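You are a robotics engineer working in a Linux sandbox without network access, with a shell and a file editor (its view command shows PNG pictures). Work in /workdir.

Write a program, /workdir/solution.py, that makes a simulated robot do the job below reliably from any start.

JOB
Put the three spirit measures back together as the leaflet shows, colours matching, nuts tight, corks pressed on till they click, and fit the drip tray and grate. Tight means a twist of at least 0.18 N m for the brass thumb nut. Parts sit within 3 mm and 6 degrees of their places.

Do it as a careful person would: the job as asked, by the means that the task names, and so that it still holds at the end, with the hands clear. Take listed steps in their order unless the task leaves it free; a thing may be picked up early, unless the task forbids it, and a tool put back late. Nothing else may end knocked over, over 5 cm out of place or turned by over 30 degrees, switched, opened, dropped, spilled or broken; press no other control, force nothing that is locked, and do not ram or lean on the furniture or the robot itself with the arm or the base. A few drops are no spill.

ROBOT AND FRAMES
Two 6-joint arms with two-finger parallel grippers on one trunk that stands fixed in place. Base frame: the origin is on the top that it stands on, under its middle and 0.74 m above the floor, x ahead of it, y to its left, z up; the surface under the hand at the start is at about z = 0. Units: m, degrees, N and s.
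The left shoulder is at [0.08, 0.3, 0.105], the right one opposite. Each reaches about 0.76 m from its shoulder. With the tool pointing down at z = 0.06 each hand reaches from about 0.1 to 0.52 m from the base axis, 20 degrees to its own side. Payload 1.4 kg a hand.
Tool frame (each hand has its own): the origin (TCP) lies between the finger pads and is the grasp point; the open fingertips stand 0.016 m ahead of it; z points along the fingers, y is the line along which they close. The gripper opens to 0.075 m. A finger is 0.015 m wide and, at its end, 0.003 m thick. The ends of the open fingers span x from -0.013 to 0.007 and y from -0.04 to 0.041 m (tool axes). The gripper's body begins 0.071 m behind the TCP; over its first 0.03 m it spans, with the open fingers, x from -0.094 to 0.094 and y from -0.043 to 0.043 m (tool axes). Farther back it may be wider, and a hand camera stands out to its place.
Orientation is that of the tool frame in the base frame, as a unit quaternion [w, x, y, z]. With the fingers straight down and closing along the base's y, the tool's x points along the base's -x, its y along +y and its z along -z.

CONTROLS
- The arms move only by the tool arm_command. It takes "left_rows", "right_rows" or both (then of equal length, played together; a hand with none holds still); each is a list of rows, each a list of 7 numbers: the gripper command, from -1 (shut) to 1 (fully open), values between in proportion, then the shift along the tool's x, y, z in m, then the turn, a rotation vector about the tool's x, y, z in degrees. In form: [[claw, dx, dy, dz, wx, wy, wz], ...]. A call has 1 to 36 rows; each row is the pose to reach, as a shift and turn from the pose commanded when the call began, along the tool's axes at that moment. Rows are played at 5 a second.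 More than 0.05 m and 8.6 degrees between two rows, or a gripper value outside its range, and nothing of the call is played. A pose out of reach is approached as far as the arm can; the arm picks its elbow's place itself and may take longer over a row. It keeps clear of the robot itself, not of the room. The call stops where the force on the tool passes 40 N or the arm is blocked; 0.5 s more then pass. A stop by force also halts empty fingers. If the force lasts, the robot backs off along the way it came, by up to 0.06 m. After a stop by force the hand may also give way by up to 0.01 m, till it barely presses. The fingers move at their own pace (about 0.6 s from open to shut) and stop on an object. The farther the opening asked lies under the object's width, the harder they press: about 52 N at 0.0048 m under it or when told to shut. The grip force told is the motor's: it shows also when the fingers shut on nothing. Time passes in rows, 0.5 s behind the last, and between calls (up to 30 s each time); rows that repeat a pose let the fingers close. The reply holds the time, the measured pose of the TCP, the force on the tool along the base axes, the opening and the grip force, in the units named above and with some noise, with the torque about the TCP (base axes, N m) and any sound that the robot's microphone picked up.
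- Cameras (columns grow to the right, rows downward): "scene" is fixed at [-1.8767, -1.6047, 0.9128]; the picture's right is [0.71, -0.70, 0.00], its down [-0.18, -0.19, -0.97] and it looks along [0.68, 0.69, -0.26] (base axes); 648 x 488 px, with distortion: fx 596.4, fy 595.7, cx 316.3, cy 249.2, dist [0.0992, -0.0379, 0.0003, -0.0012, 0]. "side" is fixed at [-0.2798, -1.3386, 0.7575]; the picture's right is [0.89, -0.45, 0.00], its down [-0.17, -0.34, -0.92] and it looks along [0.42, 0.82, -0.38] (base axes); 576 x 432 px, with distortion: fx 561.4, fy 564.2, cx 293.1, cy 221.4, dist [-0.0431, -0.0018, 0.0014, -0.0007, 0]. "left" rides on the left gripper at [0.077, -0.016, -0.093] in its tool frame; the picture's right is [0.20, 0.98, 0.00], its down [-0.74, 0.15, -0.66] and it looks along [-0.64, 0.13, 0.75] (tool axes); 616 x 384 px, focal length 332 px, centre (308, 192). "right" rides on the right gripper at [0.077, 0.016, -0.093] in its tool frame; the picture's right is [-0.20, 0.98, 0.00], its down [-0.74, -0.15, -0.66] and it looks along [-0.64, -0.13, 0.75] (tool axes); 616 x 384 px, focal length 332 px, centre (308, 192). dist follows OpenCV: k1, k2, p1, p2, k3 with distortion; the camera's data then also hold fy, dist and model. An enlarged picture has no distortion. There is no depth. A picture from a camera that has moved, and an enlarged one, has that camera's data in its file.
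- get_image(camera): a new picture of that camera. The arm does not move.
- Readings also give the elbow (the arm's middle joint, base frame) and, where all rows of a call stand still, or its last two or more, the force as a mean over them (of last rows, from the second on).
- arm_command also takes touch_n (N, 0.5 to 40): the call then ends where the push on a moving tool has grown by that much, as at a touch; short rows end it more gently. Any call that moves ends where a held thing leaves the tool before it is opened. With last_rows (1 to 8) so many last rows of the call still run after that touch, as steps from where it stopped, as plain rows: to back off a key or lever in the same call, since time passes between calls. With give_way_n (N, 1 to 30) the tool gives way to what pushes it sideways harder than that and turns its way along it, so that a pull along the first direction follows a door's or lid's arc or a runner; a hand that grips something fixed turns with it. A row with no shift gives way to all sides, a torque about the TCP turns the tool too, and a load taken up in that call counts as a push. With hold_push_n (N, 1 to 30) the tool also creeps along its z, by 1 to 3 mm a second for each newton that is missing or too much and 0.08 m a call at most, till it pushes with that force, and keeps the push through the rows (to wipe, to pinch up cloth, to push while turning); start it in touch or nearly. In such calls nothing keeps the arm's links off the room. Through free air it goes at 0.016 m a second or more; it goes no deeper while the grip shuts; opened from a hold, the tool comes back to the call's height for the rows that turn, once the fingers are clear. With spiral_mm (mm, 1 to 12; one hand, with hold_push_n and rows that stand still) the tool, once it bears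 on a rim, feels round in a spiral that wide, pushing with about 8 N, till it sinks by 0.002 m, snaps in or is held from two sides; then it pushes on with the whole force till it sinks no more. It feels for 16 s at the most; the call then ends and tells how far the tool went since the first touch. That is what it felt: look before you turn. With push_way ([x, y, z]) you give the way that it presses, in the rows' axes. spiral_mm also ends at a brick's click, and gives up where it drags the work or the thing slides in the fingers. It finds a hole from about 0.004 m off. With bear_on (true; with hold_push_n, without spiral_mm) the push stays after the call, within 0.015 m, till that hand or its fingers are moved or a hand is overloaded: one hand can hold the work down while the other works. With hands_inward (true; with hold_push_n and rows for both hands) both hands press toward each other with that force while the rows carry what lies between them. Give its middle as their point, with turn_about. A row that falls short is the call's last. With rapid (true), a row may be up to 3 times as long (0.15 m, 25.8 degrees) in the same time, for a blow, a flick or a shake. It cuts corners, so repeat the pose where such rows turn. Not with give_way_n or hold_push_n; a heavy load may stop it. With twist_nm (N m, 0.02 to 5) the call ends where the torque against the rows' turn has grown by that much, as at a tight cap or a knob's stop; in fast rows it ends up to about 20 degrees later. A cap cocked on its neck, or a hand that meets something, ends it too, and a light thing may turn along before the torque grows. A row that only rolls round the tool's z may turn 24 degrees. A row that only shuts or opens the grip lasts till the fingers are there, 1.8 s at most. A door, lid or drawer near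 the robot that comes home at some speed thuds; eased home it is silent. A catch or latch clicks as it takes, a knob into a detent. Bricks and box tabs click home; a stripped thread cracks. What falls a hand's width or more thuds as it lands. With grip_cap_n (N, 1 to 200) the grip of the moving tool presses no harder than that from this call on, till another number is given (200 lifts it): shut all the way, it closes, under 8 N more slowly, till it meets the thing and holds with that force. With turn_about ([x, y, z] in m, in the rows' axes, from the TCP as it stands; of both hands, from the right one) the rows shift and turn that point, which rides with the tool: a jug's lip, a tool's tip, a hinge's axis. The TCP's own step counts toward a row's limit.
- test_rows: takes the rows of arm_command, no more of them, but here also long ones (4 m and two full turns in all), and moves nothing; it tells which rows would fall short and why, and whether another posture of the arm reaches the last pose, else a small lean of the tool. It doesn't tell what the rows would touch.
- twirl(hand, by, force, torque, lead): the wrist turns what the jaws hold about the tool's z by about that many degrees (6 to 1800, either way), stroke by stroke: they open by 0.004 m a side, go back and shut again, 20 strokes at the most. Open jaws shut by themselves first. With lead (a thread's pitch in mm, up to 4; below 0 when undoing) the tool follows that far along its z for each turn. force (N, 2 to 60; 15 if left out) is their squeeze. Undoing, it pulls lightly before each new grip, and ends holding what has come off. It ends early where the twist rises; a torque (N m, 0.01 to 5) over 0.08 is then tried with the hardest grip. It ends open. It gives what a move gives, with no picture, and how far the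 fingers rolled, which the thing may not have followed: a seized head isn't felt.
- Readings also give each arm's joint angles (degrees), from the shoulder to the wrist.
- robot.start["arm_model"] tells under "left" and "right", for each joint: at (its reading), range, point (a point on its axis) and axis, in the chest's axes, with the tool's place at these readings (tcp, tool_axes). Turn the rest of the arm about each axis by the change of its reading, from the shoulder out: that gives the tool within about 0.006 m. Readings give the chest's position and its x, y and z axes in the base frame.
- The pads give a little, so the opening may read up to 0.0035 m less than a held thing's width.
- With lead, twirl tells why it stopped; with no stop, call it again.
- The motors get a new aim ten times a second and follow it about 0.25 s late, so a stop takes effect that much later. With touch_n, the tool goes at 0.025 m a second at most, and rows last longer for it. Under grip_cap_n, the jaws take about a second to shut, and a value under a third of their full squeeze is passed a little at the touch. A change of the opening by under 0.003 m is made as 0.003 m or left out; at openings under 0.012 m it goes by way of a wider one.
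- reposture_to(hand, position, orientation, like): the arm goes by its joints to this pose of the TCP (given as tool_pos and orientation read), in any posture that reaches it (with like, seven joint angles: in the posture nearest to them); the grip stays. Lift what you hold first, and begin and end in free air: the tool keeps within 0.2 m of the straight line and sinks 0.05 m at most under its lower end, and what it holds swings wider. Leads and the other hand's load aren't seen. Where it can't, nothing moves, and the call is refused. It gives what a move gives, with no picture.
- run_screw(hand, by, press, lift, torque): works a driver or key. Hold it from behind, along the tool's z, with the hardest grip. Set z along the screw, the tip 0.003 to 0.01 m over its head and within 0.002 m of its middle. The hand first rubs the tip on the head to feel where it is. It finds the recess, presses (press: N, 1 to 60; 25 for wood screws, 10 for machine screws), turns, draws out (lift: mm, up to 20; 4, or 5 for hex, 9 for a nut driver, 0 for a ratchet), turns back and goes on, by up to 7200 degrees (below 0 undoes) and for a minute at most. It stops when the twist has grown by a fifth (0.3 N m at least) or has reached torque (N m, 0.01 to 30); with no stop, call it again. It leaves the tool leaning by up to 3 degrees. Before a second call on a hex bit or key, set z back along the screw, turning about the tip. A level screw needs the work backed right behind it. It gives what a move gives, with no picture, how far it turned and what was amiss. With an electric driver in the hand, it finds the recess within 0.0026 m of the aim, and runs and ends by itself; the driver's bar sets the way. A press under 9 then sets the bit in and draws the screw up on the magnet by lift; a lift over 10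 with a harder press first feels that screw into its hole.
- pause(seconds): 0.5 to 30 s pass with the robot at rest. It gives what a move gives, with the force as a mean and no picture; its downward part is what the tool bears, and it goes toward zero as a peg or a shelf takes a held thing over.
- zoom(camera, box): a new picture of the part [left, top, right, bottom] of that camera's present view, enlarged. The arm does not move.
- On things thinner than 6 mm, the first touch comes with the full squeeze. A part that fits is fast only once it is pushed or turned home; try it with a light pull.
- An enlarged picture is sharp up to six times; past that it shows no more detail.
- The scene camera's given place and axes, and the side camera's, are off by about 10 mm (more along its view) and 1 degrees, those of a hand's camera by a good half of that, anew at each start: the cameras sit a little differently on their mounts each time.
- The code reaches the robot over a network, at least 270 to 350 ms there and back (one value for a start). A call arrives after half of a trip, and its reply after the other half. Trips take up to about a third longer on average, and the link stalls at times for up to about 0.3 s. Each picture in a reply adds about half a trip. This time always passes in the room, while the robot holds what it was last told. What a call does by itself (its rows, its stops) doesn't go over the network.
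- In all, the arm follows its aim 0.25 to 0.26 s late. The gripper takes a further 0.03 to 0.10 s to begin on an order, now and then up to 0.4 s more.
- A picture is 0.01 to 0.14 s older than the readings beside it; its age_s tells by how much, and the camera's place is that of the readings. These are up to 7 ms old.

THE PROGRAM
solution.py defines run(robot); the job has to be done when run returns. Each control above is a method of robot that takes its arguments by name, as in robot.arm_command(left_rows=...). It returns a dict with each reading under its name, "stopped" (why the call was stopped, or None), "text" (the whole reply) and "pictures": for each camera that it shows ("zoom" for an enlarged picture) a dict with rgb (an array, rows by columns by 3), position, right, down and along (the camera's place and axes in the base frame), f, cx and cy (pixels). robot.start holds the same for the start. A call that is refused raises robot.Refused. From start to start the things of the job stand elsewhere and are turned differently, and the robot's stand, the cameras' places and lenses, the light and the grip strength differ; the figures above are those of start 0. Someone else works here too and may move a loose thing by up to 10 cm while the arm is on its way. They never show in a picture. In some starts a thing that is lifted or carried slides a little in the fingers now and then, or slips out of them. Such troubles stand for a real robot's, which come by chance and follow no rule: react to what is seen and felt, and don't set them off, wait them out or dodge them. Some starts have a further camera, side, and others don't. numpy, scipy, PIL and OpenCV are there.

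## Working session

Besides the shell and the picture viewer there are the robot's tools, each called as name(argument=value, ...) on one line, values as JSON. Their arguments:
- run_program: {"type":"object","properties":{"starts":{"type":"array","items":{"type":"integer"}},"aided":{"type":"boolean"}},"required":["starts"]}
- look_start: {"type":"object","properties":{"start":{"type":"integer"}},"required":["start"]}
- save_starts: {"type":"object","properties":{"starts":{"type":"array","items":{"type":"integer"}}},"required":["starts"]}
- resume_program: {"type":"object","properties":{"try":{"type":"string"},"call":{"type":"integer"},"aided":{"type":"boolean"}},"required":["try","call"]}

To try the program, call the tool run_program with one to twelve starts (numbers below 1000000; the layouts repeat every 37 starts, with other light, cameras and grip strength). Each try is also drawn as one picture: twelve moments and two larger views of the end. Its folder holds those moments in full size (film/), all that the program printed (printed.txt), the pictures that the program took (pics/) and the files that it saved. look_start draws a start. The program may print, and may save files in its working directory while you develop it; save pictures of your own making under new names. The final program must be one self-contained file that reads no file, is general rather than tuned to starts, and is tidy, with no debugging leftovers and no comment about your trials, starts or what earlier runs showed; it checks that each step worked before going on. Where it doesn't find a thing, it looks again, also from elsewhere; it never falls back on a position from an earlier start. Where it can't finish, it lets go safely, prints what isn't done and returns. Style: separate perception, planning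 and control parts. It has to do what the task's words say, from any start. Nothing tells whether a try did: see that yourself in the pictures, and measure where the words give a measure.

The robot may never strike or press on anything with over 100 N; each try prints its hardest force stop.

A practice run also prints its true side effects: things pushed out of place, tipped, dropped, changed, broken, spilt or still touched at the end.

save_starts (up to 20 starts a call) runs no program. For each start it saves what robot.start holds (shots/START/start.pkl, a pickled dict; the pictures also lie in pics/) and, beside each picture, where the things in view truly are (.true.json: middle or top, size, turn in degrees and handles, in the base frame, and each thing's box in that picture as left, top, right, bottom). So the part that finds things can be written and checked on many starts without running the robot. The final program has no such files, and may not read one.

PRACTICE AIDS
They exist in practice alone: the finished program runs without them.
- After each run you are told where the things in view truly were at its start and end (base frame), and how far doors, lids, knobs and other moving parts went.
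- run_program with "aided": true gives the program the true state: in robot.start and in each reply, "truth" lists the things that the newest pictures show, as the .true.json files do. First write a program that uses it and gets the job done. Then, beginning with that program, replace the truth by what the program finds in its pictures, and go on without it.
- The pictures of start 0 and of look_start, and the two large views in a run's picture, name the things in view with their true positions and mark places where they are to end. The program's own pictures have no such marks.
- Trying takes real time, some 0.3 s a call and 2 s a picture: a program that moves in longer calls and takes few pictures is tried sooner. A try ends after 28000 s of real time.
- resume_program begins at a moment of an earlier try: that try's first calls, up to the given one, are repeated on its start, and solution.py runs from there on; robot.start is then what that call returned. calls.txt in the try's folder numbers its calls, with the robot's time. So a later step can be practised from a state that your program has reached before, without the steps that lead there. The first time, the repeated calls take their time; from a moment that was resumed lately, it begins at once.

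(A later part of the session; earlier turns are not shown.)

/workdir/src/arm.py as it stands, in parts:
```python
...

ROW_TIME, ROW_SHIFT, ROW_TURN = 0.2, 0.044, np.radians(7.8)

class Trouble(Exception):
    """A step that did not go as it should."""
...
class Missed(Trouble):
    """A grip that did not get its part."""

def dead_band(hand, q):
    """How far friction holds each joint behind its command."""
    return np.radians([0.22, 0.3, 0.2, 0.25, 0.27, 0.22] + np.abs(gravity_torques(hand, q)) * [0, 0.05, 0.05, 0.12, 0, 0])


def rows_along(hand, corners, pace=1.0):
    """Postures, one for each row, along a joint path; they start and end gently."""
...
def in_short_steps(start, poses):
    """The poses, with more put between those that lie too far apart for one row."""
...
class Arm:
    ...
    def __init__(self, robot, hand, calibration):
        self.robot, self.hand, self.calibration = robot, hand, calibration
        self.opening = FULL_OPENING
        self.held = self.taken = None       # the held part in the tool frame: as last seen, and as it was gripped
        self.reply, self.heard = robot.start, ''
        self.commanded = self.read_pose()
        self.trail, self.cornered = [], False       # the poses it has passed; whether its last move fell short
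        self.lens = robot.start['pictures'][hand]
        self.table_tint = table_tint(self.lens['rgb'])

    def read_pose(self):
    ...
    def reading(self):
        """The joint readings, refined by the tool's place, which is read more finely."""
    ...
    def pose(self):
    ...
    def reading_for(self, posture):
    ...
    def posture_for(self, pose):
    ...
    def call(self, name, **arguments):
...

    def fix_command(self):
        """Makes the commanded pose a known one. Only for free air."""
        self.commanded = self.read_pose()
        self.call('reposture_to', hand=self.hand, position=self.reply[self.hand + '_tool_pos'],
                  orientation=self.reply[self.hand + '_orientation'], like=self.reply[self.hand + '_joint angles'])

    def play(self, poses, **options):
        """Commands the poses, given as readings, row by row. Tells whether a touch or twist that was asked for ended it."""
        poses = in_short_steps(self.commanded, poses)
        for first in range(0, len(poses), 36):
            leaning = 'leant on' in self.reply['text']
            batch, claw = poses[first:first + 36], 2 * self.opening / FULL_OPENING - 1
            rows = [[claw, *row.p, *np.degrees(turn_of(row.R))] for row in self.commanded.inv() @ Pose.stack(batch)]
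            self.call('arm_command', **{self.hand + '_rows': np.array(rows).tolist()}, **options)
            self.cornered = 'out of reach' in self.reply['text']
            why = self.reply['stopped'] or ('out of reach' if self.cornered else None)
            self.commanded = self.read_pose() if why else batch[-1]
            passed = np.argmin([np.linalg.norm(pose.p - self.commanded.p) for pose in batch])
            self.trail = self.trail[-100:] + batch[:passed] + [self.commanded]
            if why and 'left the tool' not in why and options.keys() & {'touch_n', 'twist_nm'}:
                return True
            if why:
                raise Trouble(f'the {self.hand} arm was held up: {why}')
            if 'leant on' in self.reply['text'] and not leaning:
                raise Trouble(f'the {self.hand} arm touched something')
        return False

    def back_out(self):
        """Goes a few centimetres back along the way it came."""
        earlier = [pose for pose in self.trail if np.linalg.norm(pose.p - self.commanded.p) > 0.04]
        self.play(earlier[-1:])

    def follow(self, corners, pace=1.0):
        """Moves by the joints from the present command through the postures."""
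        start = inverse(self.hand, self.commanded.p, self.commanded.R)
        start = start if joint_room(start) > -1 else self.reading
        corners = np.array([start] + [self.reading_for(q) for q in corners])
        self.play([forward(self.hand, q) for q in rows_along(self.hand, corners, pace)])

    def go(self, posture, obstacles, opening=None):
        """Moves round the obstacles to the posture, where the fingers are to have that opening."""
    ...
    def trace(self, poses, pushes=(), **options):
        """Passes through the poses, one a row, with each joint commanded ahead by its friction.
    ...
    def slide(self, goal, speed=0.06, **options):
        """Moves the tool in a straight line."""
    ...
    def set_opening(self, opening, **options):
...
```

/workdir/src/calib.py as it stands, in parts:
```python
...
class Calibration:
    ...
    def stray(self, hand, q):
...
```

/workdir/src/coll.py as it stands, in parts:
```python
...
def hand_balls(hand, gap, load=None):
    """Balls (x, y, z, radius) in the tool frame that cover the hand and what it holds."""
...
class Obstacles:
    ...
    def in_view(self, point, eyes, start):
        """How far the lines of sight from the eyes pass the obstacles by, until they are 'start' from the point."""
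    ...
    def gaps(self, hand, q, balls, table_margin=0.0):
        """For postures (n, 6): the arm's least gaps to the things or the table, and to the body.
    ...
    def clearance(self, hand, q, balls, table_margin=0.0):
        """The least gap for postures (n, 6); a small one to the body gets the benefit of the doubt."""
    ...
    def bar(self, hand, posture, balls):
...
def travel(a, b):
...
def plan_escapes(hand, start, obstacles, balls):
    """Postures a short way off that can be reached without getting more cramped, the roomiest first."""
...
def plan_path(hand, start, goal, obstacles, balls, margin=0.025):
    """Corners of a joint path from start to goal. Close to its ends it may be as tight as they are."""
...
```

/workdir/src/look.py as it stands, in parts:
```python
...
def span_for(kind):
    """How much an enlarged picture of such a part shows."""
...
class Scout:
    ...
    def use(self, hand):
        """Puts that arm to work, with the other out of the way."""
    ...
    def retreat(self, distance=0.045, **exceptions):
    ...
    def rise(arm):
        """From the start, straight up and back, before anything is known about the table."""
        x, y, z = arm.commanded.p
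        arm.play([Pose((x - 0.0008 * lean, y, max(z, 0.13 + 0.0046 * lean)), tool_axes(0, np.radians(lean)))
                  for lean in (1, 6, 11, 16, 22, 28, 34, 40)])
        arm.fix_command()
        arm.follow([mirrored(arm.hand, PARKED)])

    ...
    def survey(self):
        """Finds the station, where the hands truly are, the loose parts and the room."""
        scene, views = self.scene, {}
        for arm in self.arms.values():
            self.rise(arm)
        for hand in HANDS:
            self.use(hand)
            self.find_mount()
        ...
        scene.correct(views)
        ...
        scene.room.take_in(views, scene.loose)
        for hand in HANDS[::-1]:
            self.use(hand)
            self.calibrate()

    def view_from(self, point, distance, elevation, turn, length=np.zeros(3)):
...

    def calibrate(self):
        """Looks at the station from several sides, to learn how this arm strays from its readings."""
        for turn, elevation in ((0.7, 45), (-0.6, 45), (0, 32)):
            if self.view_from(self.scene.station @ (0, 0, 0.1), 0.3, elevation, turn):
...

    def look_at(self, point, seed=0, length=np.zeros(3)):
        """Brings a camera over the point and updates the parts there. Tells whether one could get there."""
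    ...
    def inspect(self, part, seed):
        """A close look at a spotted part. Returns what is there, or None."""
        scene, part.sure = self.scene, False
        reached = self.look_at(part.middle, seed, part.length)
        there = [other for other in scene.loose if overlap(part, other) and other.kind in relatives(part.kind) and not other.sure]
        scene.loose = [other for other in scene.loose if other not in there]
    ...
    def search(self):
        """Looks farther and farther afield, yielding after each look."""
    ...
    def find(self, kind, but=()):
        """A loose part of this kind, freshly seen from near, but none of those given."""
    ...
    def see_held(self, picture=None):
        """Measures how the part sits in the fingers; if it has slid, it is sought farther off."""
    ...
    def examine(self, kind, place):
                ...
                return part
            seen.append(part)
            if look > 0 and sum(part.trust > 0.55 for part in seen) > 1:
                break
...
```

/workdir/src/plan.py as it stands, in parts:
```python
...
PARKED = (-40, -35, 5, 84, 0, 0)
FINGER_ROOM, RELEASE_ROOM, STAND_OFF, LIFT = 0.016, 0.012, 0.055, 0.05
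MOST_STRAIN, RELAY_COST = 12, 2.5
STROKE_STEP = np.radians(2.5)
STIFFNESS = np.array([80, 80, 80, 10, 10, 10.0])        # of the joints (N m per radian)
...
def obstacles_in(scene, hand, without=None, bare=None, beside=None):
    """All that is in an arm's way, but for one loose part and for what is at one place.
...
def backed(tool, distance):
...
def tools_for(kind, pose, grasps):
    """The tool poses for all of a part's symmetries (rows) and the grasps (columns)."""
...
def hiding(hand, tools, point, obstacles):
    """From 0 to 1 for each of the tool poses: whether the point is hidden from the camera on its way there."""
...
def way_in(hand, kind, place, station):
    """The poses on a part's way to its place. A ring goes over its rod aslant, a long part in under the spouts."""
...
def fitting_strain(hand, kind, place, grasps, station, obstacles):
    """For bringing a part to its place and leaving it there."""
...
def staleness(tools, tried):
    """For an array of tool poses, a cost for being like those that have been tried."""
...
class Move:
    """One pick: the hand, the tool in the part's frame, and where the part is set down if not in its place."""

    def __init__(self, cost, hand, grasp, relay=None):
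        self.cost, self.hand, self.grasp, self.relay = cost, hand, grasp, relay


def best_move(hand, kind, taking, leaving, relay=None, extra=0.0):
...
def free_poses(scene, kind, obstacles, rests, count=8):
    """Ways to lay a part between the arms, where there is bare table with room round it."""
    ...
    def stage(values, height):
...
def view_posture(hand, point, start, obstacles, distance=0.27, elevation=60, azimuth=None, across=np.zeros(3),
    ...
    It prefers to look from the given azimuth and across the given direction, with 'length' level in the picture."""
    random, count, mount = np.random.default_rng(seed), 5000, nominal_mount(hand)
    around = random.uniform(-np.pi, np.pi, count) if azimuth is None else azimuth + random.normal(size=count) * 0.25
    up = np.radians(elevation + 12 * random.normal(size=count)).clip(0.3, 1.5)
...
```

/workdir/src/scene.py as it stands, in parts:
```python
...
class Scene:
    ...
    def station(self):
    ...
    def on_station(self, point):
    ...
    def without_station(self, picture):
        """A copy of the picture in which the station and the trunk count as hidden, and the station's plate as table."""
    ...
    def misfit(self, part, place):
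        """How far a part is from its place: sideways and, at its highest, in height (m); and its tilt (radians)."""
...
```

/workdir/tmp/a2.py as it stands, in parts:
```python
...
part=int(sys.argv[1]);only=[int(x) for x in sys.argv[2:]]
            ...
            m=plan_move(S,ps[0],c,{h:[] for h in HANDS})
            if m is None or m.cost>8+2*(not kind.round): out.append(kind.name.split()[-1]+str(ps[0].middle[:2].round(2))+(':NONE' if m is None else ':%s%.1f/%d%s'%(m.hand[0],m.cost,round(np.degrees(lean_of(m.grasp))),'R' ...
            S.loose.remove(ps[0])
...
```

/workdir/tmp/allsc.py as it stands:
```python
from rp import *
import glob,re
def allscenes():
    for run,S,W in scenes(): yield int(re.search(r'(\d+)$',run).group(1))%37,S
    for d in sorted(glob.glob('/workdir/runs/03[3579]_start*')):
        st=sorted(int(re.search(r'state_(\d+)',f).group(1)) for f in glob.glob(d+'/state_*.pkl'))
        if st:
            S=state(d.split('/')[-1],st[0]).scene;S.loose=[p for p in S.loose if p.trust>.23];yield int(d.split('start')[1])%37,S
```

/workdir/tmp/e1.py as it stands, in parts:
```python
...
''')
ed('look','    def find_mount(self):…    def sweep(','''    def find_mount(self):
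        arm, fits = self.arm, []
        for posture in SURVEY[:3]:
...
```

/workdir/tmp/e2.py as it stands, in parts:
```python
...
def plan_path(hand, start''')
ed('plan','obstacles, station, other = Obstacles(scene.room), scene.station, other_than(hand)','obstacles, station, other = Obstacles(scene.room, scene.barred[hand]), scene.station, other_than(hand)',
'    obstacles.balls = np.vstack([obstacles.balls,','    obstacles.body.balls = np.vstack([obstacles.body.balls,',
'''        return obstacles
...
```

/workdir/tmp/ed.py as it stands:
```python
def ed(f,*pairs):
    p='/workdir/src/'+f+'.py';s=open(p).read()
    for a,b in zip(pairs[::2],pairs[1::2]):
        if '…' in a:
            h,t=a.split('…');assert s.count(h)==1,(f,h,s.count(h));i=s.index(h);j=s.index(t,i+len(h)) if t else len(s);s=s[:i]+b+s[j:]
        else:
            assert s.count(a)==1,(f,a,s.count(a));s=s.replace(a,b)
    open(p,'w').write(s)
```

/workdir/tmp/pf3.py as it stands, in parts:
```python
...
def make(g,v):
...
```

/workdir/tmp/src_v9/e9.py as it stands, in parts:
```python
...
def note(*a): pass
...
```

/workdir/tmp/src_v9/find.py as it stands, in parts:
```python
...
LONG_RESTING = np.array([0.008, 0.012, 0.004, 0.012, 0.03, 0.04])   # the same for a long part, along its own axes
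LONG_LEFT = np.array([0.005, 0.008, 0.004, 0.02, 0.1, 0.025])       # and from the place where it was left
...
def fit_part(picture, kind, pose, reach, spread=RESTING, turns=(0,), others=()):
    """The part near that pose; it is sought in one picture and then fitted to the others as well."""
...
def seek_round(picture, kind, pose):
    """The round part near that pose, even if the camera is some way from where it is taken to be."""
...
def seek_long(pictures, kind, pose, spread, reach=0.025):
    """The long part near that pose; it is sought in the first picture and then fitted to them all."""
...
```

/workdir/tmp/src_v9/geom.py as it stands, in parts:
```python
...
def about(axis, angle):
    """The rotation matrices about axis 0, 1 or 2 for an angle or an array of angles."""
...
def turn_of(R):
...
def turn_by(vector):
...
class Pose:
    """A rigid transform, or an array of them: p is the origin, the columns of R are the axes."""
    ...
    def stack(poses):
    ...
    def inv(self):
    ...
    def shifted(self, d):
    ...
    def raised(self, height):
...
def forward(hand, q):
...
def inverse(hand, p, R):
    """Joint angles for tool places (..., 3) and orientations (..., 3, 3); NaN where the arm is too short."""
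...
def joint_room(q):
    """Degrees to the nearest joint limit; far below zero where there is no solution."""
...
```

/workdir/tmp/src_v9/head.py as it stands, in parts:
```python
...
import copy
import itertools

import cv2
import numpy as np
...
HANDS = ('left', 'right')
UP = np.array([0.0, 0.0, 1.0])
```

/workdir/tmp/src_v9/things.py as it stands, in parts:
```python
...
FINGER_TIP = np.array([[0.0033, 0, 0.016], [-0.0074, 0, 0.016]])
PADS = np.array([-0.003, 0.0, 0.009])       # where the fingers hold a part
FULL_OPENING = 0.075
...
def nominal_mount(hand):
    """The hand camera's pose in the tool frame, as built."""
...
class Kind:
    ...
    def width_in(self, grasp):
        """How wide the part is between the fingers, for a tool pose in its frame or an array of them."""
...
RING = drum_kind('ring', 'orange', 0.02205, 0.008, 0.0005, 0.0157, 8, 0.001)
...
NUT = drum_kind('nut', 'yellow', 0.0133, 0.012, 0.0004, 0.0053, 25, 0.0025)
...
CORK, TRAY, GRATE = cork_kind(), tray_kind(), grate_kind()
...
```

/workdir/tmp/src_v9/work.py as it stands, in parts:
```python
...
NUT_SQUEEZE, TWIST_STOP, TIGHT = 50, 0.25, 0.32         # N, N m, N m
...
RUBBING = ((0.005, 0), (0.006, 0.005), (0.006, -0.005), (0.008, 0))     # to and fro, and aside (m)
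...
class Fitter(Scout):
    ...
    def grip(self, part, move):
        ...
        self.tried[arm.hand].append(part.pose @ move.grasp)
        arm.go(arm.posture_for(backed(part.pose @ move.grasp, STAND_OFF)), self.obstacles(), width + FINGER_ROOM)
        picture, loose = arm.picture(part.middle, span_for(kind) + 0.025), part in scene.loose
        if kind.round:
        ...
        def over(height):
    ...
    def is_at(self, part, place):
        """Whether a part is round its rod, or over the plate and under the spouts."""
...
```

```bash
cd /workdir/tmp; python3 - <<'E'
from ed import ed
ed('find',"cells.T, order=1","np.moveaxis(cells, -1, 0), order=1")
E
OMP_NUM_THREADS=1 python3 why.py
```

```text
== 26 float [0.135 0.293 0.009] [0. 0. 1.] 0.93
  left 0 0 lean -25.0 head 30.0 things [ 6.  4. 24.] body [-0. 12. -0.] room 10.0 ball 0 [0.124 0.309 0.008] 29 own [-0.]
  left 15 0 lean -35.0 head 56.0 things [11. 24. 35.] body [ 8. 29. 10.] room 5.0 ball 0 [0.133 0.313 0.017] 38 own [8.]
  left -15 0 lean -20.0 head -79.0 things [ 6. 42. 41.] body [ 3. 16. -5.] room 7.0 ball 15 [0.119 0.281 0.066] 24 own [-5.]
  left 30 0 lean -25.0 head 64.0 things [17. 20. 42.] body [22. 29.  3.] room 4.0 ball 0 [0.13  0.311 0.075] 37 own [3.]
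  left -30 0 lean -25.0 head -74.0 things [17. 27. 53.] body [ 4. 29.  4.] room 4.0 ball 15 [0.127 0.276 0.075] 34 own [4.]
  right 0 0 lean 50.0 head 120.0 things [-1. 30. 14.] body [-15.  29.  -9.] room 42.0 ball 14 [0.114 0.268 0.122] -15 own [243.]
  right 15 0 lean 50.0 head 119.0 things [ 3. 27. 16.] body [-6. 37. -8.] room 15.0 ball 5 [0.126 0.279 0.098] -8 own [216.]
  right -15 0 lean 50.0 head 121.0 things [-3. 31. 13.] body [-16.  23. -13.] room 58.0 ball 14 [0.09  0.254 0.113] -16 own [250.]
  right 30 0 lean 50.0 head 107.0 things [12. 13. 37.] body [  6.  38. -10.] room 18.0 ball 0 [0.117 0.289 0.077] -10 own [204.]
  right -30 0 lean 45.0 head 170.0 things [ 5. 11. 34.] body [-3. 41. -2.] room 12.0 ball 25 [0.139 0.28  0.099] -3 own [222.]
== 25 float [0.033 0.178 0.009] [0. 0. 1.] 0.94
  left 0 0 lean -5.0 head -160.0 things [ 7. 30. 30.] body [-2.  3. -2.] room 17.0 ball 15 [0.027 0.197 0.007] -2 own [11.]
  left 15 0 lean 5.0 head -68.0 things [ 8. 48. 39.] body [ 6.  9. 11.] room 16.0 ball 8 [0.047 0.18  0.075] 6 own [9.]
  left -15 0 lean -20.0 head -79.0 things [ 3. 33. 31.] body [-3.  7.  1.] room 15.0 ball 8 [0.08  0.186 0.055] -3 own [16.]
  left 30 0 lean 0.0 head -63.0 things [12. 48. 40.] body [12. 16. 16.] room 10.0 ball 6 [0.037 0.174 0.062] 12 own [17.]
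  left -30 0 lean 0.0 head 123.0 things [ 6. 13. 28.] body [-2.  7.  5.] room 2.0 ball 15 [0.043 0.194 0.024] -2 own [38.]
  right 0 0 lean 40.0 head 110.0 things [ 2.  5. 36.] body [ 5. 18.  3.] room 58.0 ball 29 [0.059 0.196 0.172] 3 own [242.]
  right 15 0 lean 40.0 head 111.0 things [ 8. 15. 36.] body [ 1. 35.  6.] room 59.0 ball 22 [0.071 0.185 0.053] 1 own [244.]
  right -15 0 lean 45.0 head 170.0 things [ 2. 28. 28.] body [-6. 11. -1.] room 23.0 ball 15 [0.035 0.198 0.018] -6 own [230.]
  right 30 0 lean 15.0 head 56.0 things [ 7. 12. 31.] body [ 0. 14.  9.] room 58.0 ball 7 [0.043 0.187 0.07 ] 0 own [243.]
  right -30 0 lean 45.0 head 180.0 things [-1. 28. 26.] body [-4. 15.  8.] room 6.0 ball 15 [0.031 0.196 0.027] -4 own [236.]
== 25 cork [0.311 0.05  0.012] [0. 1. 0.] 0.71
  left 0 0 lean -60.0 head -90.0 things [-2. 37. 10.] body [104. 105. 105.] room 45.0 ball 50 [0.091 0.275 0.209] 104 own [174.]
  left 15 0 lean -70.0 head -83.0 things [-2. 21.  7.] body [105. 106. 105.] room 47.0 ball 50 [0.082 0.275 0.21 ] 105 own [162.]
  left -15 0 lean -45.0 head -90.0 things [ 6. 45. 11.] body [102. 103. 104.] room 40.0 ball 50 [0.103 0.276 0.206] 102 own [181.]
  left 30 0 lean 70.0 head 137.0 things [13. 42. 13.] body [95. 95. 97.] room 2.0 ball 50 [0.128 0.268 0.195] 95 own [191.]
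  left -30 0 lean -180.0 head -19.0 things [14. 28. 14.] body [105. 106. 105.] room 44.0 ball 50 [0.089 0.282 0.21 ] 105 own [172.]
  right 0 0 lean -180.0 head 0.0 things [ 1. 11. 11.] body [79. 79. 79.] room 7.0 ball 50 [ 0.12  -0.228  0.18 ] 79 own [199.]
  right 15 0 lean 100.0 head 100.0 things [ 2.  3. 11.] body [76. 75. 75.] room 1.0 ball 50 [ 0.127 -0.226  0.174] 75 own [124.]
  right -15 0 lean 110.0 head 83.0 things [-0.  0.  7.] body [ 98. 102. 100.] room 48.0 ball 50 [ 0.092 -0.249  0.203] 98 own [220.]
  right 30 0 lean -180.0 head -100.0 things [-3. 21.  4.] body [64. 41. 78.] room 5.0 ball 61 [0.142 0.188 0.122] 41 own [181.]
  right -30 0 lean 75.0 head 49.0 things [ 0. 31. 14.] body [68. 67. 70.] room 5.0 ball 50 [ 0.092 -0.203  0.172] 67 own [97.]
== 30 nut [-0.033 -0.322  0.006] [0. 0. 1.] 0.7
  right 0 0 lean -30.0 head -100.0 things [19. 62. 66.] body [1. 9. 2.] room 11.0 ball 11 [-0.007 -0.37   0.073] 22 own [1.]
  right 15 0 lean -35.0 head -54.0 things [11. 54. 61.] body [25. 38. 10.] room 5.0 ball 0 [-0.011 -0.328  0.068] 36 own [10.]
  right -15 0 lean -35.0 head 44.0 things [11. 51. 61.] body [ 6. 18. -3.] room 4.0 ball 15 [-0.01  -0.32   0.068] 35 own [-3.]
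  right 30 0 lean -30.0 head -18.0 things [12. 53. 62.] body [17. 34.  6.] room 2.0 ball 0 [-0.012 -0.317  0.078] 39 own [6.]
  right -30 0 lean 0.0 head 143.0 things [20. 67. 70.] body [17. 26. 16.] room 2.0 ball 15 [-0.029 -0.301  0.077] 55 own [16.]
== 30 cork [ 0.129 -0.265  0.012] [0. 1. 0.] 0.67
  left 0 0 lean -40.0 head -90.0 things [-2. 32. 45.] body [-16.   4. -10.] room 66.0 ball 29 [ 0.097 -0.258  0.121] -16 own [252.]
  left -15 0 lean -40.0 head -89.0 things [ 6. 20. 41.] body [-3. 22. -5.] room 65.0 ball 20 [ 0.113 -0.261  0.099] -5 own [248.]
  left 30 0 lean -180.0 head -172.0 things [22. -0. 30.] body [-4. 33. -3.] room 8.0 ball 10 [ 0.115 -0.257  0.1  ] -6 own [225.]
  left -30 0 lean -180.0 head -36.0 things [ 3. -1. 15.] body [ -0.   8. -21.] room 38.0 ball 49 [ 0.061 -0.218  0.185] -21 own [221.]
  right 0 0 lean -180.0 head 0.0 things [ 8. 35. 36.] body [ 2. 18.  4.] room 6.0 ball 0 [ 0.127 -0.241  0.009] 32 own [2.]
  right 15 0 lean 65.0 head 125.0 things [ 6.  1. 13.] body [  1.  14. -12.] room 7.0 ball 0 [ 0.108 -0.27   0.067] 13 own [-12.]
  right -15 0 lean -180.0 head -44.0 things [17. 16. 30.] body [24. 31.  3.] room 6.0 ball 0 [ 0.127 -0.242  0.055] 32 own [2.]
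  right 30 0 lean 85.0 head 121.0 things [ 2. 18.  7.] body [ -1.  14. -12.] room 3.0 ball 0 [ 0.109 -0.269  0.075] 16 own [-12.]
  right -30 0 lean -180.0 head -19.0 things [10. 45. 33.] body [-11.  -2.  -6.] room 5.0 ball 49 [ 0.022 -0.202  0.091] 9 own [-12.]
== 24 grate [ 0.32 -0.75  0.01] [0. 0. 1.] 0.76
  left 0 0 no reach -516.0
  left 15 0 no reach -516.0
  left -15 0 no reach -516.0
  left 30 0 no reach -516.0
  left -30 0 no reach -516.0
  right 0 0 no reach -516.0
  right 15 0 lean 38.0 head -147.0 things [36. 78. 86.] body [75. 79. 76.] room 20.0 ball 50 [ 0.113 -0.38   0.178] 75 own [214.]
  right -15 0 lean 38.0 head 29.0 things [36. 78. 86.] body [72. 73. 73.] room 16.0 ball 50 [ 0.103 -0.388  0.177] 72 own [211.]
  right 30 0 lean 38.0 head -145.0 things [34. 71. 84.] body [88. 94. 91.] room 19.0 ball 50 [ 0.104 -0.366  0.192] 88 own [239.]
  right -30 0 lean 30.0 head 24.0 things [33. 75. 83.] body [89. 95. 92.] room 21.0 ball 50 [ 0.097 -0.368  0.194] 89 own [239.]
== 3 float [-0.14  -0.032  0.009] [0. 0. 1.] 0.67
  left 0 0 lean 40.0 head -40.0 things [24. 50. 63.] body [44. 65. 39.] room 10.0 ball 56 [-0.14   0.086  0.338] 39 own [199.]
  left 15 0 lean 35.0 head -67.0 things [23. 63. 63.] body [43. 63. 38.] room 10.0 ball 57 [-0.167  0.056  0.321] 38 own [208.]
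  left -15 0 lean 40.0 head -31.0 things [23. 42. 65.] body [54. 71. 38.] room 1.0 ball 14 [-0.104  0.014  0.163] 38 own [206.]
  left 30 0 lean 35.0 head -65.0 things [22. 61. 62.] body [53. 76. 50.] room 2.0 ball 55 [-0.148  0.095  0.337] 50 own [184.]
  left -30 0 lean 45.0 head -40.0 things [23. 28. 62.] body [43. 74. 34.] room 4.0 ball 14 [-0.089  0.032  0.149] 34 own [204.]
  right 0 0 lean 35.0 head 40.0 things [26. 44. 66.] body [63. 79. 48.] room 5.0 ball 29 [-0.107 -0.044  0.171] 48 own [193.]
  right 15 0 lean 40.0 head 61.0 things [23. 34. 65.] body [53. 73. 40.] room 2.0 ball 29 [-0.086 -0.053  0.163] 40 own [184.]
  right -15 0 lean 35.0 head 67.0 things [23. 51. 73.] body [71. 88. 60.] room 2.0 ball 29 [-0.133 -0.015  0.178] 60 own [200.]
  right 30 0 lean 45.0 head 70.0 things [23. 32. 63.] body [39. 73. 35.] room 3.0 ball 29 [-0.064 -0.061  0.149] 35 own [137.]
  right -30 0 lean 25.0 head 80.0 things [22. 62. 72.] body [70. 96. 72.] room 2.0 ball 15 [-0.121 -0.03   0.026] 70 own [195.]
== 3 float [-0.14  -0.032  0.009] [0. 0. 1.] 0.67
  left 0 0 lean 40.0 head -40.0 things [24. 50. 63.] body [44. 65. 39.] room 10.0 ball 56 [-0.14   0.086  0.338] 39 own [199.]
  left 15 0 lean 35.0 head -67.0 things [23. 63. 63.] body [43. 63. 38.] room 10.0 ball 57 [-0.167  0.056  0.321] 38 own [208.]
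  left -15 0 lean 40.0 head -31.0 things [23. 42. 65.] body [54. 71. 38.] room 1.0 ball 14 [-0.104  0.014  0.163] 38 own [206.]
  left 30 0 lean 35.0 head -65.0 things [22. 61. 62.] body [53. 76. 50.] room 2.0 ball 55 [-0.148  0.095  0.337] 50 own [184.]
  left -30 0 lean 45.0 head -40.0 things [23. 28. 62.] body [43. 74. 34.] room 4.0 ball 14 [-0.089  0.032  0.149] 34 own [204.]
  right 0 0 lean 35.0 head 40.0 things [26. 44. 66.] body [63. 79. 48.] room 5.0 ball 29 [-0.107 -0.044  0.171] 48 own [193.]
  right 15 0 lean 40.0 head 61.0 things [23. 34. 65.] body [53. 73. 40.] room 2.0 ball 29 [-0.086 -0.053  0.163] 40 own [184.]
  right -15 0 lean 35.0 head 67.0 things [23. 51. 73.] body [71. 88. 60.] room 2.0 ball 29 [-0.133 -0.015  0.178] 60 own [200.]
  right 30 0 lean 45.0 head 70.0 things [23. 32. 63.] body [39. 73. 35.] room 3.0 ball 29 [-0.064 -0.061  0.149] 35 own [137.]
  right -30 0 lean 25.0 head 80.0 things [22. 62. 72.] body [70. 96. 72.] room 2.0 ball 15 [-0.121 -0.03   0.026] 70 own [195.]
== 2 tray [0.618 0.068 0.006] [0. 0. 1.] 0.89
  left 0 0 lean 38.0 head -90.0 things [30. 73. 80.] body [88. 91. 89.] room 24.0 ball 50 [0.15  0.268 0.179] 88 own [217.]
  left 15 0 lean 38.0 head 2.0 things [27. 53. 69.] body [87. 91. 88.] room 44.0 ball 50 [0.138 0.252 0.183] 87 own [234.]
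  left -15 0 lean 38.0 head -2.0 things [27. 44. 37.] body [94. 99. 95.] room 63.0 ball 50 [0.128 0.262 0.193] 94 own [246.]
  left 30 0 lean 30.0 head -82.0 things [24. 65. 74.] body [ 98. 102. 100.] room 50.0 ball 50 [0.119 0.27  0.2  ] 98 own [247.]
  left -30 0 lean 38.0 head -3.0 things [24. 62. 51.] body [ 94. 100.  96.] room 65.0 ball 50 [0.132 0.269 0.193] 94 own [251.]
  right 0 0 lean 38.0 head 0.0 things [30. 58. 64.] body [70. 78. 67.] room 12.0 ball 50 [ 0.146 -0.228  0.157] 67 own [210.]
  right 15 0 lean 38.0 head 2.0 things [27. 67. 76.] body [74. 83. 75.] room 30.0 ball 50 [ 0.137 -0.231  0.169] 74 own [236.]
  right -15 0 lean 38.0 head 88.0 things [27. 62. 77.] body [82. 89. 83.] room 42.0 ball 50 [ 0.139 -0.243  0.177] 82 own [237.]
  right 30 0 lean 30.0 head 8.0 things [24. 62. 71.] body [76. 86. 78.] room 33.0 ball 50 [ 0.145 -0.239  0.168] 76 own [240.]
  right -30 0 lean 23.0 head 79.0 things [23. 41. 69.] body [81. 90. 83.] room 48.0 ball 50 [ 0.129 -0.235  0.18 ] 81 own [241.]
```

```bash
cd /workdir/tmp; cat > e3.py <<'E'
from ed import ed
ed('head','import itertools\n','import itertools\nimport re\n')
ed('arm',
'''def dead_band(''','''class Barred(Trouble):
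    """A move that the robot would not make."""


def first_short_row(text):
    """The index of the first row that a reply names as not reached, or None."""
    named = re.search(r'(?:fall short|as far as the arm can): row (\\d+)', text)
    return named and int(named[1]) - 1


def dead_band(''',
"        self.trail, self.cornered = [], False       # the poses it has passed; whether its last move fell short\n",
"        self.refused = None                 # the posture at which a move has fallen short\n",
'    def fix_command(self):…    def trace(','''    def fix_command(self):
        """Makes the commanded pose a known one. Only for free air."""
        present = self.read_pose()
        self.call('reposture_to', hand=self.hand, position=self.reply[self.hand + '_tool_pos'],
                  orientation=self.reply[self.hand + '_orientation'], like=self.reply[self.hand + '_joint angles'])
        self.commanded = present

    def as_rows(self, poses):
        claw, steps = 2 * self.opening / FULL_OPENING - 1, self.commanded.inv() @ Pose.stack(poses)
        return {self.hand + '_rows': np.c_[np.full(len(poses), claw), steps.p, np.degrees(turn_of(steps.R))].tolist()}

    def play(self, poses, **options):
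        """Commands the poses, given as readings, row by row. Tells whether a touch or twist that was asked for ended it."""
        poses = in_short_steps(self.commanded, poses)
        for first in range(0, len(poses), MOST_ROWS):
            batch, leaning = poses[first:first + MOST_ROWS], 'leant on' in self.reply['text']
            self.call('arm_command', **self.as_rows(batch), **options)
            short, why = first_short_row(self.reply['text']), self.reply['stopped']
            self.commanded = self.read_pose() if why or short is not None else batch[-1]
            if short is not None:
                self.refused = self.posture
                raise Barred(f'the {self.hand} arm fell short')
            if why and 'left the tool' not in why and options.keys() & {'touch_n', 'twist_nm'}:
                return True
            if why:
                raise Trouble(f'the {self.hand} arm was held up: {why}')
            if 'leant on' in self.reply['text'] and not leaning:
                raise Trouble(f'the {self.hand} arm touched something')
        return False

    def readings_through(self, corners, pace=1.0):
        """One reading for each row of a move by the joints, from the present command through the postures."""
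        start = inverse(self.hand, self.commanded.p, self.commanded.R)
        start = start if joint_room(start) > -1 else self.reading
        return rows_along(self.hand, np.array([start] + [self.reading_for(q) for q in corners]), pace)

    def follow(self, corners, pace=1.0):
        self.play(list(forward(self.hand, self.readings_through(corners, pace))))

    def first_barred(self, corners, onward=()):
        """Asks the robot about a move through the postures and on through the poses: where it would fall short, or None."""
        readings = np.array([*self.readings_through(corners), *(self.reading_for(self.posture_for(pose)) for pose in onward)])
        readings = readings[np.unique(np.linspace(0, len(readings) - 1, MOST_ROWS).round().astype(int))]
        try:
            short = first_short_row(self.robot.test_rows(**self.as_rows(list(forward(self.hand, readings))))['text'])
        except self.robot.Refused:
            return None
        return None if short is None else readings[short] + self.calibration.stray(self.hand, readings[short])

    def make_room(self, obstacles):
        """Edges away from whatever hems the arm in."""
        for _ in range(3):
            escapes = plan_escapes(self.hand, self.posture, obstacles, self.balls)[:12]
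            escape = next((posture for posture in escapes if self.first_barred([posture]) is None), None)
            note('escape', len(escapes), escape is not None, obstacles.clearance(self.hand, self.posture, self.balls) * 1000)
            if escape is None:
                return
            self.follow([escape], 0.5)
            if obstacles.clearance(self.hand, escape, self.balls)[0] > 0.02:
                return

    def go(self, posture, obstacles, opening=None, onward=()):
        """Moves round the obstacles to the posture, where the fingers are to have that opening.

        It sets out only if the robot would also go on from there through the onward poses."""
        wanted = self.opening if opening is None else opening
        if wanted < self.opening - 0.002:
            self.set_opening(wanted)
        for _ in range(3):
            path = plan_path(self.hand, self.posture, posture, obstacles, self.balls)
            barred = self.posture if path is None else self.first_barred(path[1:], onward)
            if barred is None:
                self.follow(path[1:])
                if wanted > self.opening + 0.002:
                    self.set_opening(wanted)
                return
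            if path is not None:
                note('barred', self.hand, np.degrees(barred), np.ravel(obstacles.gaps(self.hand, barred[None], self.balls)) * 1000, round(travel(barred, posture), 3))
                obstacles.bar(self.hand, barred, self.balls)
            if travel(barred, posture) < travel(barred, self.posture):
                break
            self.make_room(obstacles)
        raise Barred(f'the {self.hand} arm has no free way')

''',
'ROW_TIME, ROW_SHIFT, ROW_TURN = 0.2, 0.044, np.radians(7.8)','MOST_ROWS, ROW_TIME, ROW_SHIFT, ROW_TURN = 36, 0.2, 0.044, np.radians(7.8)')

ed('plan',
'def strain(hand, stages…    gap = np.where','''def slant_of(tools):
    """The sine of the angle between the level and the line along which the fingers close."""
    return np.abs(tools.R[..., 2, 1])


def strain(hand, stages, obstacles, openings, most_slant=0.1):
    """For arrays of tool poses, one array for each stage of a move: how cramped the move is (inf if impossible)."""
    postures = [inverse(hand, stage.p, stage.R) for stage in stages]
    room = np.min([np.fmin(joint_room(q), np.degrees(q[..., 2]) + 72) for q in postures], axis=0)
    level = slant_of(stages[0]) < most_slant
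''',
'def table_strain(hand…def rims_of','''def tip_height(tools):
    return np.minimum(*((tools @ Pose(corner)).p[..., 2] for corner in FINGER_TIP))


def table_strain(hand, kind, pose, grasps, obstacles):
    """For taking a part from where it lies or setting it down there."""
    tools = tools_for(kind, pose, grasps)
    cost = strain(hand, [tools, backed(tools, STAND_OFF), tools.raised(LIFT)], obstacles, kind.width_in(grasps) + FINGER_ROOM)
    cost[tip_height(tools) < (pose @ kind.hull)[:, 2].min() + 0.0005] = np.inf
    possible = np.isfinite(cost)
    cost[possible] += 2.5 * hiding(hand, tools[possible], pose @ kind.middle, obstacles)
    return cost


def slanted_tools(kind, pose):
    """Tool poses with one finger lower than the other, which still get both pads on the part; and its widths there."""
    tools, heights = tools_for(kind, pose, kind.grasps), (pose @ kind.hull)[:, 2]
    usable = (slant_of(tools) < 0.1) & (tip_height(tools) > heights.min() + 0.0005)
    tools, widths = tools[usable], np.broadcast_to(kind.width_in(kind.grasps), usable.shape)[usable]
    pads, turns = (tools @ Pose(PADS)).p, SLANTS[:, None, None] * np.cross(tools.R[..., 1], UP)
    tools = Pose(pads, turn_by(turns.reshape(-1, 3)).reshape(turns.shape + (3,)) @ tools.R) @ Pose(-PADS)
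    tools = tools.shifted(((widths + FINGER_ROOM) / 2 * slant_of(tools) - 0.0018).clip(0)[..., None] * UP)
    usable = tip_height(tools) + widths / 2 * slant_of(tools) < heights.max() - 0.0035
    return tools[usable], np.broadcast_to(widths, usable.shape)[usable]


''',
'''STROKE_STEP = ''','''SLANTS = np.radians([-24, -16, -11, -6, 0, 6, 11, 16, 24])
STROKE_STEP = ''',
'''    """One pick: the hand, the tool in the part's frame, and where the part is set down if not in its place."""

    def __init__(self, cost, hand, grasp, relay=None):
        self.cost, self.hand, self.grasp, self.relay = cost, hand, grasp, relay
''','''    """One pick: the hand, the tool in the part's frame, and where the part is set down if not in its place."""

    def __init__(self, cost, hand, grasp, relay=None, cramped=False):
        self.cost, self.hand, self.grasp, self.relay, self.cramped = cost, hand, grasp, relay, cramped
''',
'def best_pick(scene…def plan_nestling','''def cramped_move(hand, kind, pose, obstacles, tried):
    """The best pick, slanted if need be, that gets a part out of a tight spot. It is left open where to."""
    tools, widths = slanted_tools(kind, pose)
    cost = strain(hand, [tools, backed(tools, STAND_OFF), tools.raised(CRAMPED_LIFT)], obstacles, widths + FINGER_ROOM, 0.5)
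    cost += 20 * slant_of(tools) ** 2 + staleness(tools, tried)
    possible = np.isfinite(cost)
    cost[possible] += 2.5 * hiding(hand, tools[possible], pose @ kind.middle, obstacles)
    return Move(cost.min() + CRAMPED_COST, hand, pose.inv() @ tools[cost.argmin()], cramped=True)


def best_pick(scene, part, pose, place, tried):
    """For a part in that pose: straight to its place, or to where it can be taken anew."""
    kind, grasps, loose = part.kind, part.kind.grasps, part in scene.loose
    bare = place if not loose else 'front' if scene.on_station(part.middle) else None
    table = {hand: obstacles_in(scene, hand, part, bare) for hand in HANDS}
    lying = pose.raised(0.003 if scene.on_station(part.middle) else -(pose @ kind.hull)[:, 2].min())
    taking = {hand: table_strain(hand, kind, lying, grasps, table[hand]) + staleness(tools_for(kind, lying, grasps), tried[hand])
              for hand in HANDS}
    fitting = {hand: fitting_strain(hand, kind, place, grasps, scene.station, obstacles_in(scene, hand, part, place))
               for hand in HANDS}
    moves = [best_move(hand, kind, taking[hand], fitting[hand]) for hand in HANDS]
    if not loose or min(move.cost for move in moves) < RELAY_COST + 1:
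        return min(moves, key=lambda move: move.cost)
    cramped = []
    if min(cost.min() for cost in taking.values()) > CRAMPED_COST or np.isinf([move.cost for move in moves]).all():
        cramped = [move for move in (cramped_move(hand, kind, lying, table[hand], tried[hand]) for hand in HANDS)
                   if move.cost < 2 * MOST_STRAIN]
    rests = kind.rests[:1] if kind is not CORK and pose.R[2, 2] > 0.7 else kind.rests
    for relay in free_poses(scene, kind, table['left'], rests):
        there = {hand: table_strain(hand, kind, relay, grasps, table[hand]) for hand in HANDS}
        onward = min(best_move(hand, kind, there[hand], fitting[hand]).cost for hand in HANDS)
        onward = RELAY_COST + min(onward, 30 + 10 * np.linalg.norm(relay.p - scene.station.p))
        moves += [best_move(hand, kind, taking[hand], there[hand], relay, onward) for hand in HANDS]
        if abs(relay.R[2, 2] - pose.R[2, 2]) < 0.5:
            moves += [Move(move.cost + onward + laying(move.hand, kind, move.grasp, relay, table[move.hand])[0],
                           move.hand, move.grasp, relay, True) for move in cramped]
    return min(moves, key=lambda move: move.cost)


''',
'def plan_laying(hand…def plan_stroke','''def laying(hand, kind, grasp, pose, obstacles):
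    """The strain of laying a part down in that pose, and the tool's pose for it."""
    tools = tools_for(kind, pose, Pose.stack([grasp]))[:, 0]
    stages = [tools, backed(tools, 0.045), tools.raised(LIFT)]
    cost = strain(hand, stages, obstacles, kind.width_in(grasp) + RELEASE_ROOM, 0.5) + 20 * slant_of(tools) ** 2
    return cost.min(), tools[cost.argmin()]


def plan_laying(hand, held, poses, obstacles):
    """The tool's pose that lays the held part in the handiest of these poses, or None."""
    options = [laying(hand, held.kind, held.pose.inv(), pose, obstacles) for pose in poses]
    cost, tool = min(options, key=lambda option: option[0], default=(np.inf, None))
    return tool if np.isfinite(cost) else None


''',
'''FINGER_ROOM, RELEASE_ROOM, STAND_OFF, LIFT = 0.016, 0.012, 0.055, 0.05
MOST_STRAIN, RELAY_COST = 12, 2.5''','''FINGER_ROOM, RELEASE_ROOM, STAND_OFF, LIFT, CRAMPED_LIFT = 0.016, 0.012, 0.055, 0.05, 0.012
MOST_STRAIN, RELAY_COST, CRAMPED_COST = 12, 2.5, 2''',
'''    random, count, mount = np.random.default_rng(seed), 5000, nominal_mount(hand)
…    eyes = point +''','''    random, count, mount = np.random.default_rng(seed), 9000, nominal_mount(hand)
    strays = random.normal(size=(3, count)) * np.where(np.arange(count) < 5000, 1, 2.2)
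    around = random.uniform(-np.pi, np.pi, count) if azimuth is None else azimuth + 0.25 * strays[0]
    up, scale = np.radians(elevation + 12 * strays[1]).clip(0.3, 1.5), np.exp(0.15 * strays[2]).clip(0.6, 1.8)
''',
'''    possible, order = np.flatnonzero((joint_room(q) > 5)…''','''    possible, order = np.flatnonzero((joint_room(q) > 4) & (q[:, 2] > -1.15)), []
    for batch in np.array_split(possible[np.argsort(cost[possible])], 1 + len(possible) // 100):
        if len(order) < 90:
            room = obstacles.clearance(hand, q[batch], hand_balls(hand, FULL_OPENING))
            cost[batch] += 300 * (0.035 - room).clip(0)
            order += list(batch[room > 0.02])
    if not order:
        return None, np.inf
    cost = cost[order] + 6 * (1 - obstacles.in_view(point, eyes[order], 0.06) / 0.025).clip(0, 1.5)
    return q[order[cost.argmin()]], cost.min()
''')

ed('look','''        x, y, z = arm.commanded.p
…        arm.fix_command()''','''        start, (out, across, _) = arm.commanded, about(2, arm.reading[0]).T
        arm.play([Pose(start.p - 0.0008 * lean * out + max(0.0, 0.13 + 0.0046 * lean - start.p[2]) * UP,
                       turn_by(-np.radians(lean) * across) @ start.R) for lean in (1, 6, 11, 16, 22, 28, 34, 40)])
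''',
'''        """Finds the station, where the hands truly are, the loose parts and the room."""
        scene, views = self.scene, {}
        for arm in self.arms.values():
            self.rise(arm)
''','''        """Finds the station, the loose parts and the room."""
        scene, views = self.scene, {}
''',
'''        for hand in HANDS[::-1]:
            self.use(hand)
            self.calibrate()
''','',
'''    def calibrate(self):
        """Looks at the station from several sides, to learn how this arm strays from its readings."""
''','''    def calibrate(self, hand):
        """Looks at the station from several sides, to learn how that arm strays from its readings."""
        self.use(hand)
''',
'''        scene, part.sure = self.scene, False
        reached = self.look_at(part.middle, seed, part.length)
''','''        scene, credible, part.sure = self.scene, part.sure or part.trust > 0.55, False
        reached = self.look_at(part.middle, seed, part.length)
        if credible and not reached:
            return part
''',
'''            seen.append(part)
''','''            seen += [part] * bool(scene.misfit(part, place)[1] > -0.004)
''')

ed('work',
'''        arm.go(arm.posture_for(backed(part.pose @ move.grasp, STAND_OFF)), self.obstacles(), width + FINGER_ROOM)
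…        note('take\'''','''        tool = part.pose @ move.grasp
        arm.go(arm.posture_for(backed(tool, STAND_OFF)), self.obstacles(), width + FINGER_ROOM,
               [backed(tool, 0.03), tool, tool.raised(move.lift)])
        picture, loose = arm.picture(part.middle, span_for(kind) + 0.025), part in scene.loose
        if not kind.round:
            seen = seek_long([picture], kind, part.pose, LONG_RESTING if loose else LONG_LEFT / 2, 0.018)
        elif not loose:
            seen = fit_part(picture, kind, part.pose, 0.018)
        else:
            seen = seek_round(picture, kind, part.pose)
            if seen.trust < 0.55:
                seen = max(seen, seek_round(scene.without_station(picture), kind, part.pose), key=lambda part: part.trust)
''',
"< arm.gap < width + 0.004:","< arm.gap < width + 0.004 + 0.015 * slant_of(tool):",
"arm.go(arm.posture_for(tool.raised(LIFT)), obstacles)","arm.go(arm.posture_for(tool.raised(LIFT)), obstacles, onward=[tool])",
'''            self.arm.slide(self.arm.pose.raised(LIFT), 0.1)
            self.see_held()
''','''            self.arm.slide(self.arm.pose.raised(move.lift), 0.1)
            if move.cramped:
                self.retreat()
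            else:
                self.see_held()
''',
"move.relay and move.relay.p)","move.relay and move.relay.p, move.cramped and round(float(slant_of(part.pose @ move.grasp)), 2))",
'''        grasp, start = Pose.stack([arm.held.pose.inv()]), way_in(arm.hand, kind, place, station)[0]
''','''        grasp = Pose.stack([arm.held.pose.inv()])
''',
'''        arm.go(arm.posture_for(tools_for(kind, start, grasp)[cost.argmin(), 0]), self.obstacles())
''','''        start, *onward = (tools_for(kind, pose, grasp)[cost.argmin(), 0] for pose in way_in(arm.hand, kind, place, station))
        arm.go(arm.posture_for(start), self.obstacles(), onward=onward)
''',
"for stroke, aside in RUBBING:","for stroke, aside in RUBBING[:2] if self.arm.held.kind is RING else RUBBING:",
"self.obstacles(), opening)\n        gap, at","self.obstacles(), opening,\n               tools()[view::-6] + tools()[::6] + tools()[-1:])\n        gap, at",
'''            arm.set_opening(0, grip_cap_n=NUT_SQUEEZE)
''','''            arm.set_opening(0, grip_cap_n=NUT_SQUEEZE)
            if abs(arm.gap - NUT.width) > 0.006:
                raise Missed(f'the fingers did not close on the nut on the {place} rod')
''',
"self.obstacles(), 0.004)","self.obstacles(), 0.004, [over(-0.006)])",
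'''        if arm.cornered:
            arm.back_out()
        if arm.held is None:
            if arm.opening == 0:
                arm.set_opening(arm.gap + RELEASE_ROOM, grip_cap_n=200)
            self.retreat()
            return
''','''        if arm.held is None and arm.opening == 0:
            arm.set_opening(arm.gap + RELEASE_ROOM, grip_cap_n=200)
        if arm.held is None or not self.is_at(arm.carried, place):
            self.free(self.other)
            self.free(arm)
        if arm.held is None:
            self.retreat()
            return
''',
'''    def recover(self, place):''','''    def free(self, arm):
        """After a move that fell short: marks the posture, gets away from it and makes sure of the command."""
        if arm.refused is not None:
            obstacles = self.obstacles(arm)
            obstacles.bar(arm.hand, arm.refused, arm.balls)
            arm.make_room(obstacles)
            arm.fix_command()
            arm.refused = None

    def recover(self, place):''',
'''        if self.scene.room is None:
            self.survey()
''','''        if self.scene.room is None:
            for arm in self.arms.values():
                self.rise(arm)
            self.persist(lambda: self.survey() or True)
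            for hand in HANDS[::-1]:
                self.persist(lambda: self.calibrate(hand) or True)
''',
'self.persist(lambda: self.find(kind), kind.colour)','self.persist(lambda: self.find(kind))',
'def persist(self, attempt, place):','def persist(self, attempt, place=None):',
'''            self.tried = {hand: [] for hand in HANDS}
            keep''','''            self.tried, self.scene.barred = ({hand: [] for hand in HANDS} for _ in range(2))
            keep''')
ed('plan','''self.relay, self.cramped = cost, hand, grasp, relay, cramped
''','''self.relay, self.cramped = cost, hand, grasp, relay, cramped
        self.lift = CRAMPED_LIFT if cramped else LIFT
''')
ed('look','''        if tool is not None:
            arm.slide(tool, 0.1)''','''        if tool is not None and arm.first_barred([arm.posture_for(tool)]) is None:
            arm.slide(tool, 0.1)''')
E
python3 e3.py; sed -i "s/'R' if m.relay else ''/('C%.2f'%slant_of(ps[0].pose@m.grasp) if m.cramped else 'R') if m.relay else ''/; s/m.cost>8+2\*(not kind.round)/m.cost>8+2*(not kind.round) or m.cramped/" a2.py; (OMP_NUM_THREADS=1 python3 a2.py 0 > a0.txt 2>&1 & OMP_NUM_THREADS=1 python3 a2.py 1 > a1.txt 2>&1; wait); cat a0.txt a1.txt | sort -n
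```

```text
0 [ 0.34 -0.15  0.  ] 13s 
1 [ 0.35 -0.15 -0.01] 10s no cork
2 [ 0.36 -0.14  0.02] 11s no nut tray[0.62 0.07]:r10.1/23C0.28
3 [ 0.36 -0.14  0.8 ] 19s no float
4 [ 0.35  0.14 -0.  ] 7s no ring no ring
5 [0.35 0.15 0.01] 6s 
7 [0.29 0.1  0.  ] 9s no float no green tube
8 [ 0.35 -0.15 -0.01] 5s 
9 [ 0.35  0.14 -0.02] 19s no yellow tube
10 [ 0.34 -0.16 -0.02] 20s 
11 [ 0.29 -0.1   0.  ] 9s 
12 [ 0.35 -0.05  0.  ] 7s no nut
13 [0.35 0.15 0.01] 10s no float
14 [ 0.34 -0.05  0.  ] 20s no float
15 [ 0.35 -0.05  0.01] 12s 
16 [ 0.35  0.14 -0.02] 6s no tray
17 [ 0.35 -0.04  0.03] 10s no grate
18 [ 0.37 -0.15  0.  ] 14s 
20 [ 0.36  0.07 -0.8 ] 12s 
21 [ 0.35 -0.07 -0.05] 8s no tray
22 [ 0.34 -0.11 -0.04] 16s 
23 [ 0.35 -0.04  0.01] 6s no cork
24 [ 0.34 -0.26 -0.03] 17s no nut grate[ 0.32 -0.75]:r9.2/-8C0.19
25 [ 0.35 -0.08  0.77] 14s float[0.03 0.18]:r8.4/40C0.19 no nut cork[0.31 0.05]:l9.0/0C0.28
26 [ 0.35  0.05 -0.01] 17s float[0.13 0.29]:l7.2/-20C0.10
27 [0.34 0.04 0.  ] 6s grate[ 0.46 -0.15]:NONE
28 [ 0.35 -0.06 -0.03] 12s 
30 [ 0.24 -0.06 -0.03] 18s cork[ 0.13 -0.27]:r7.0/-30C0.10
31 [ 0.36 -0.15  0.02] 13s no yellow head
```

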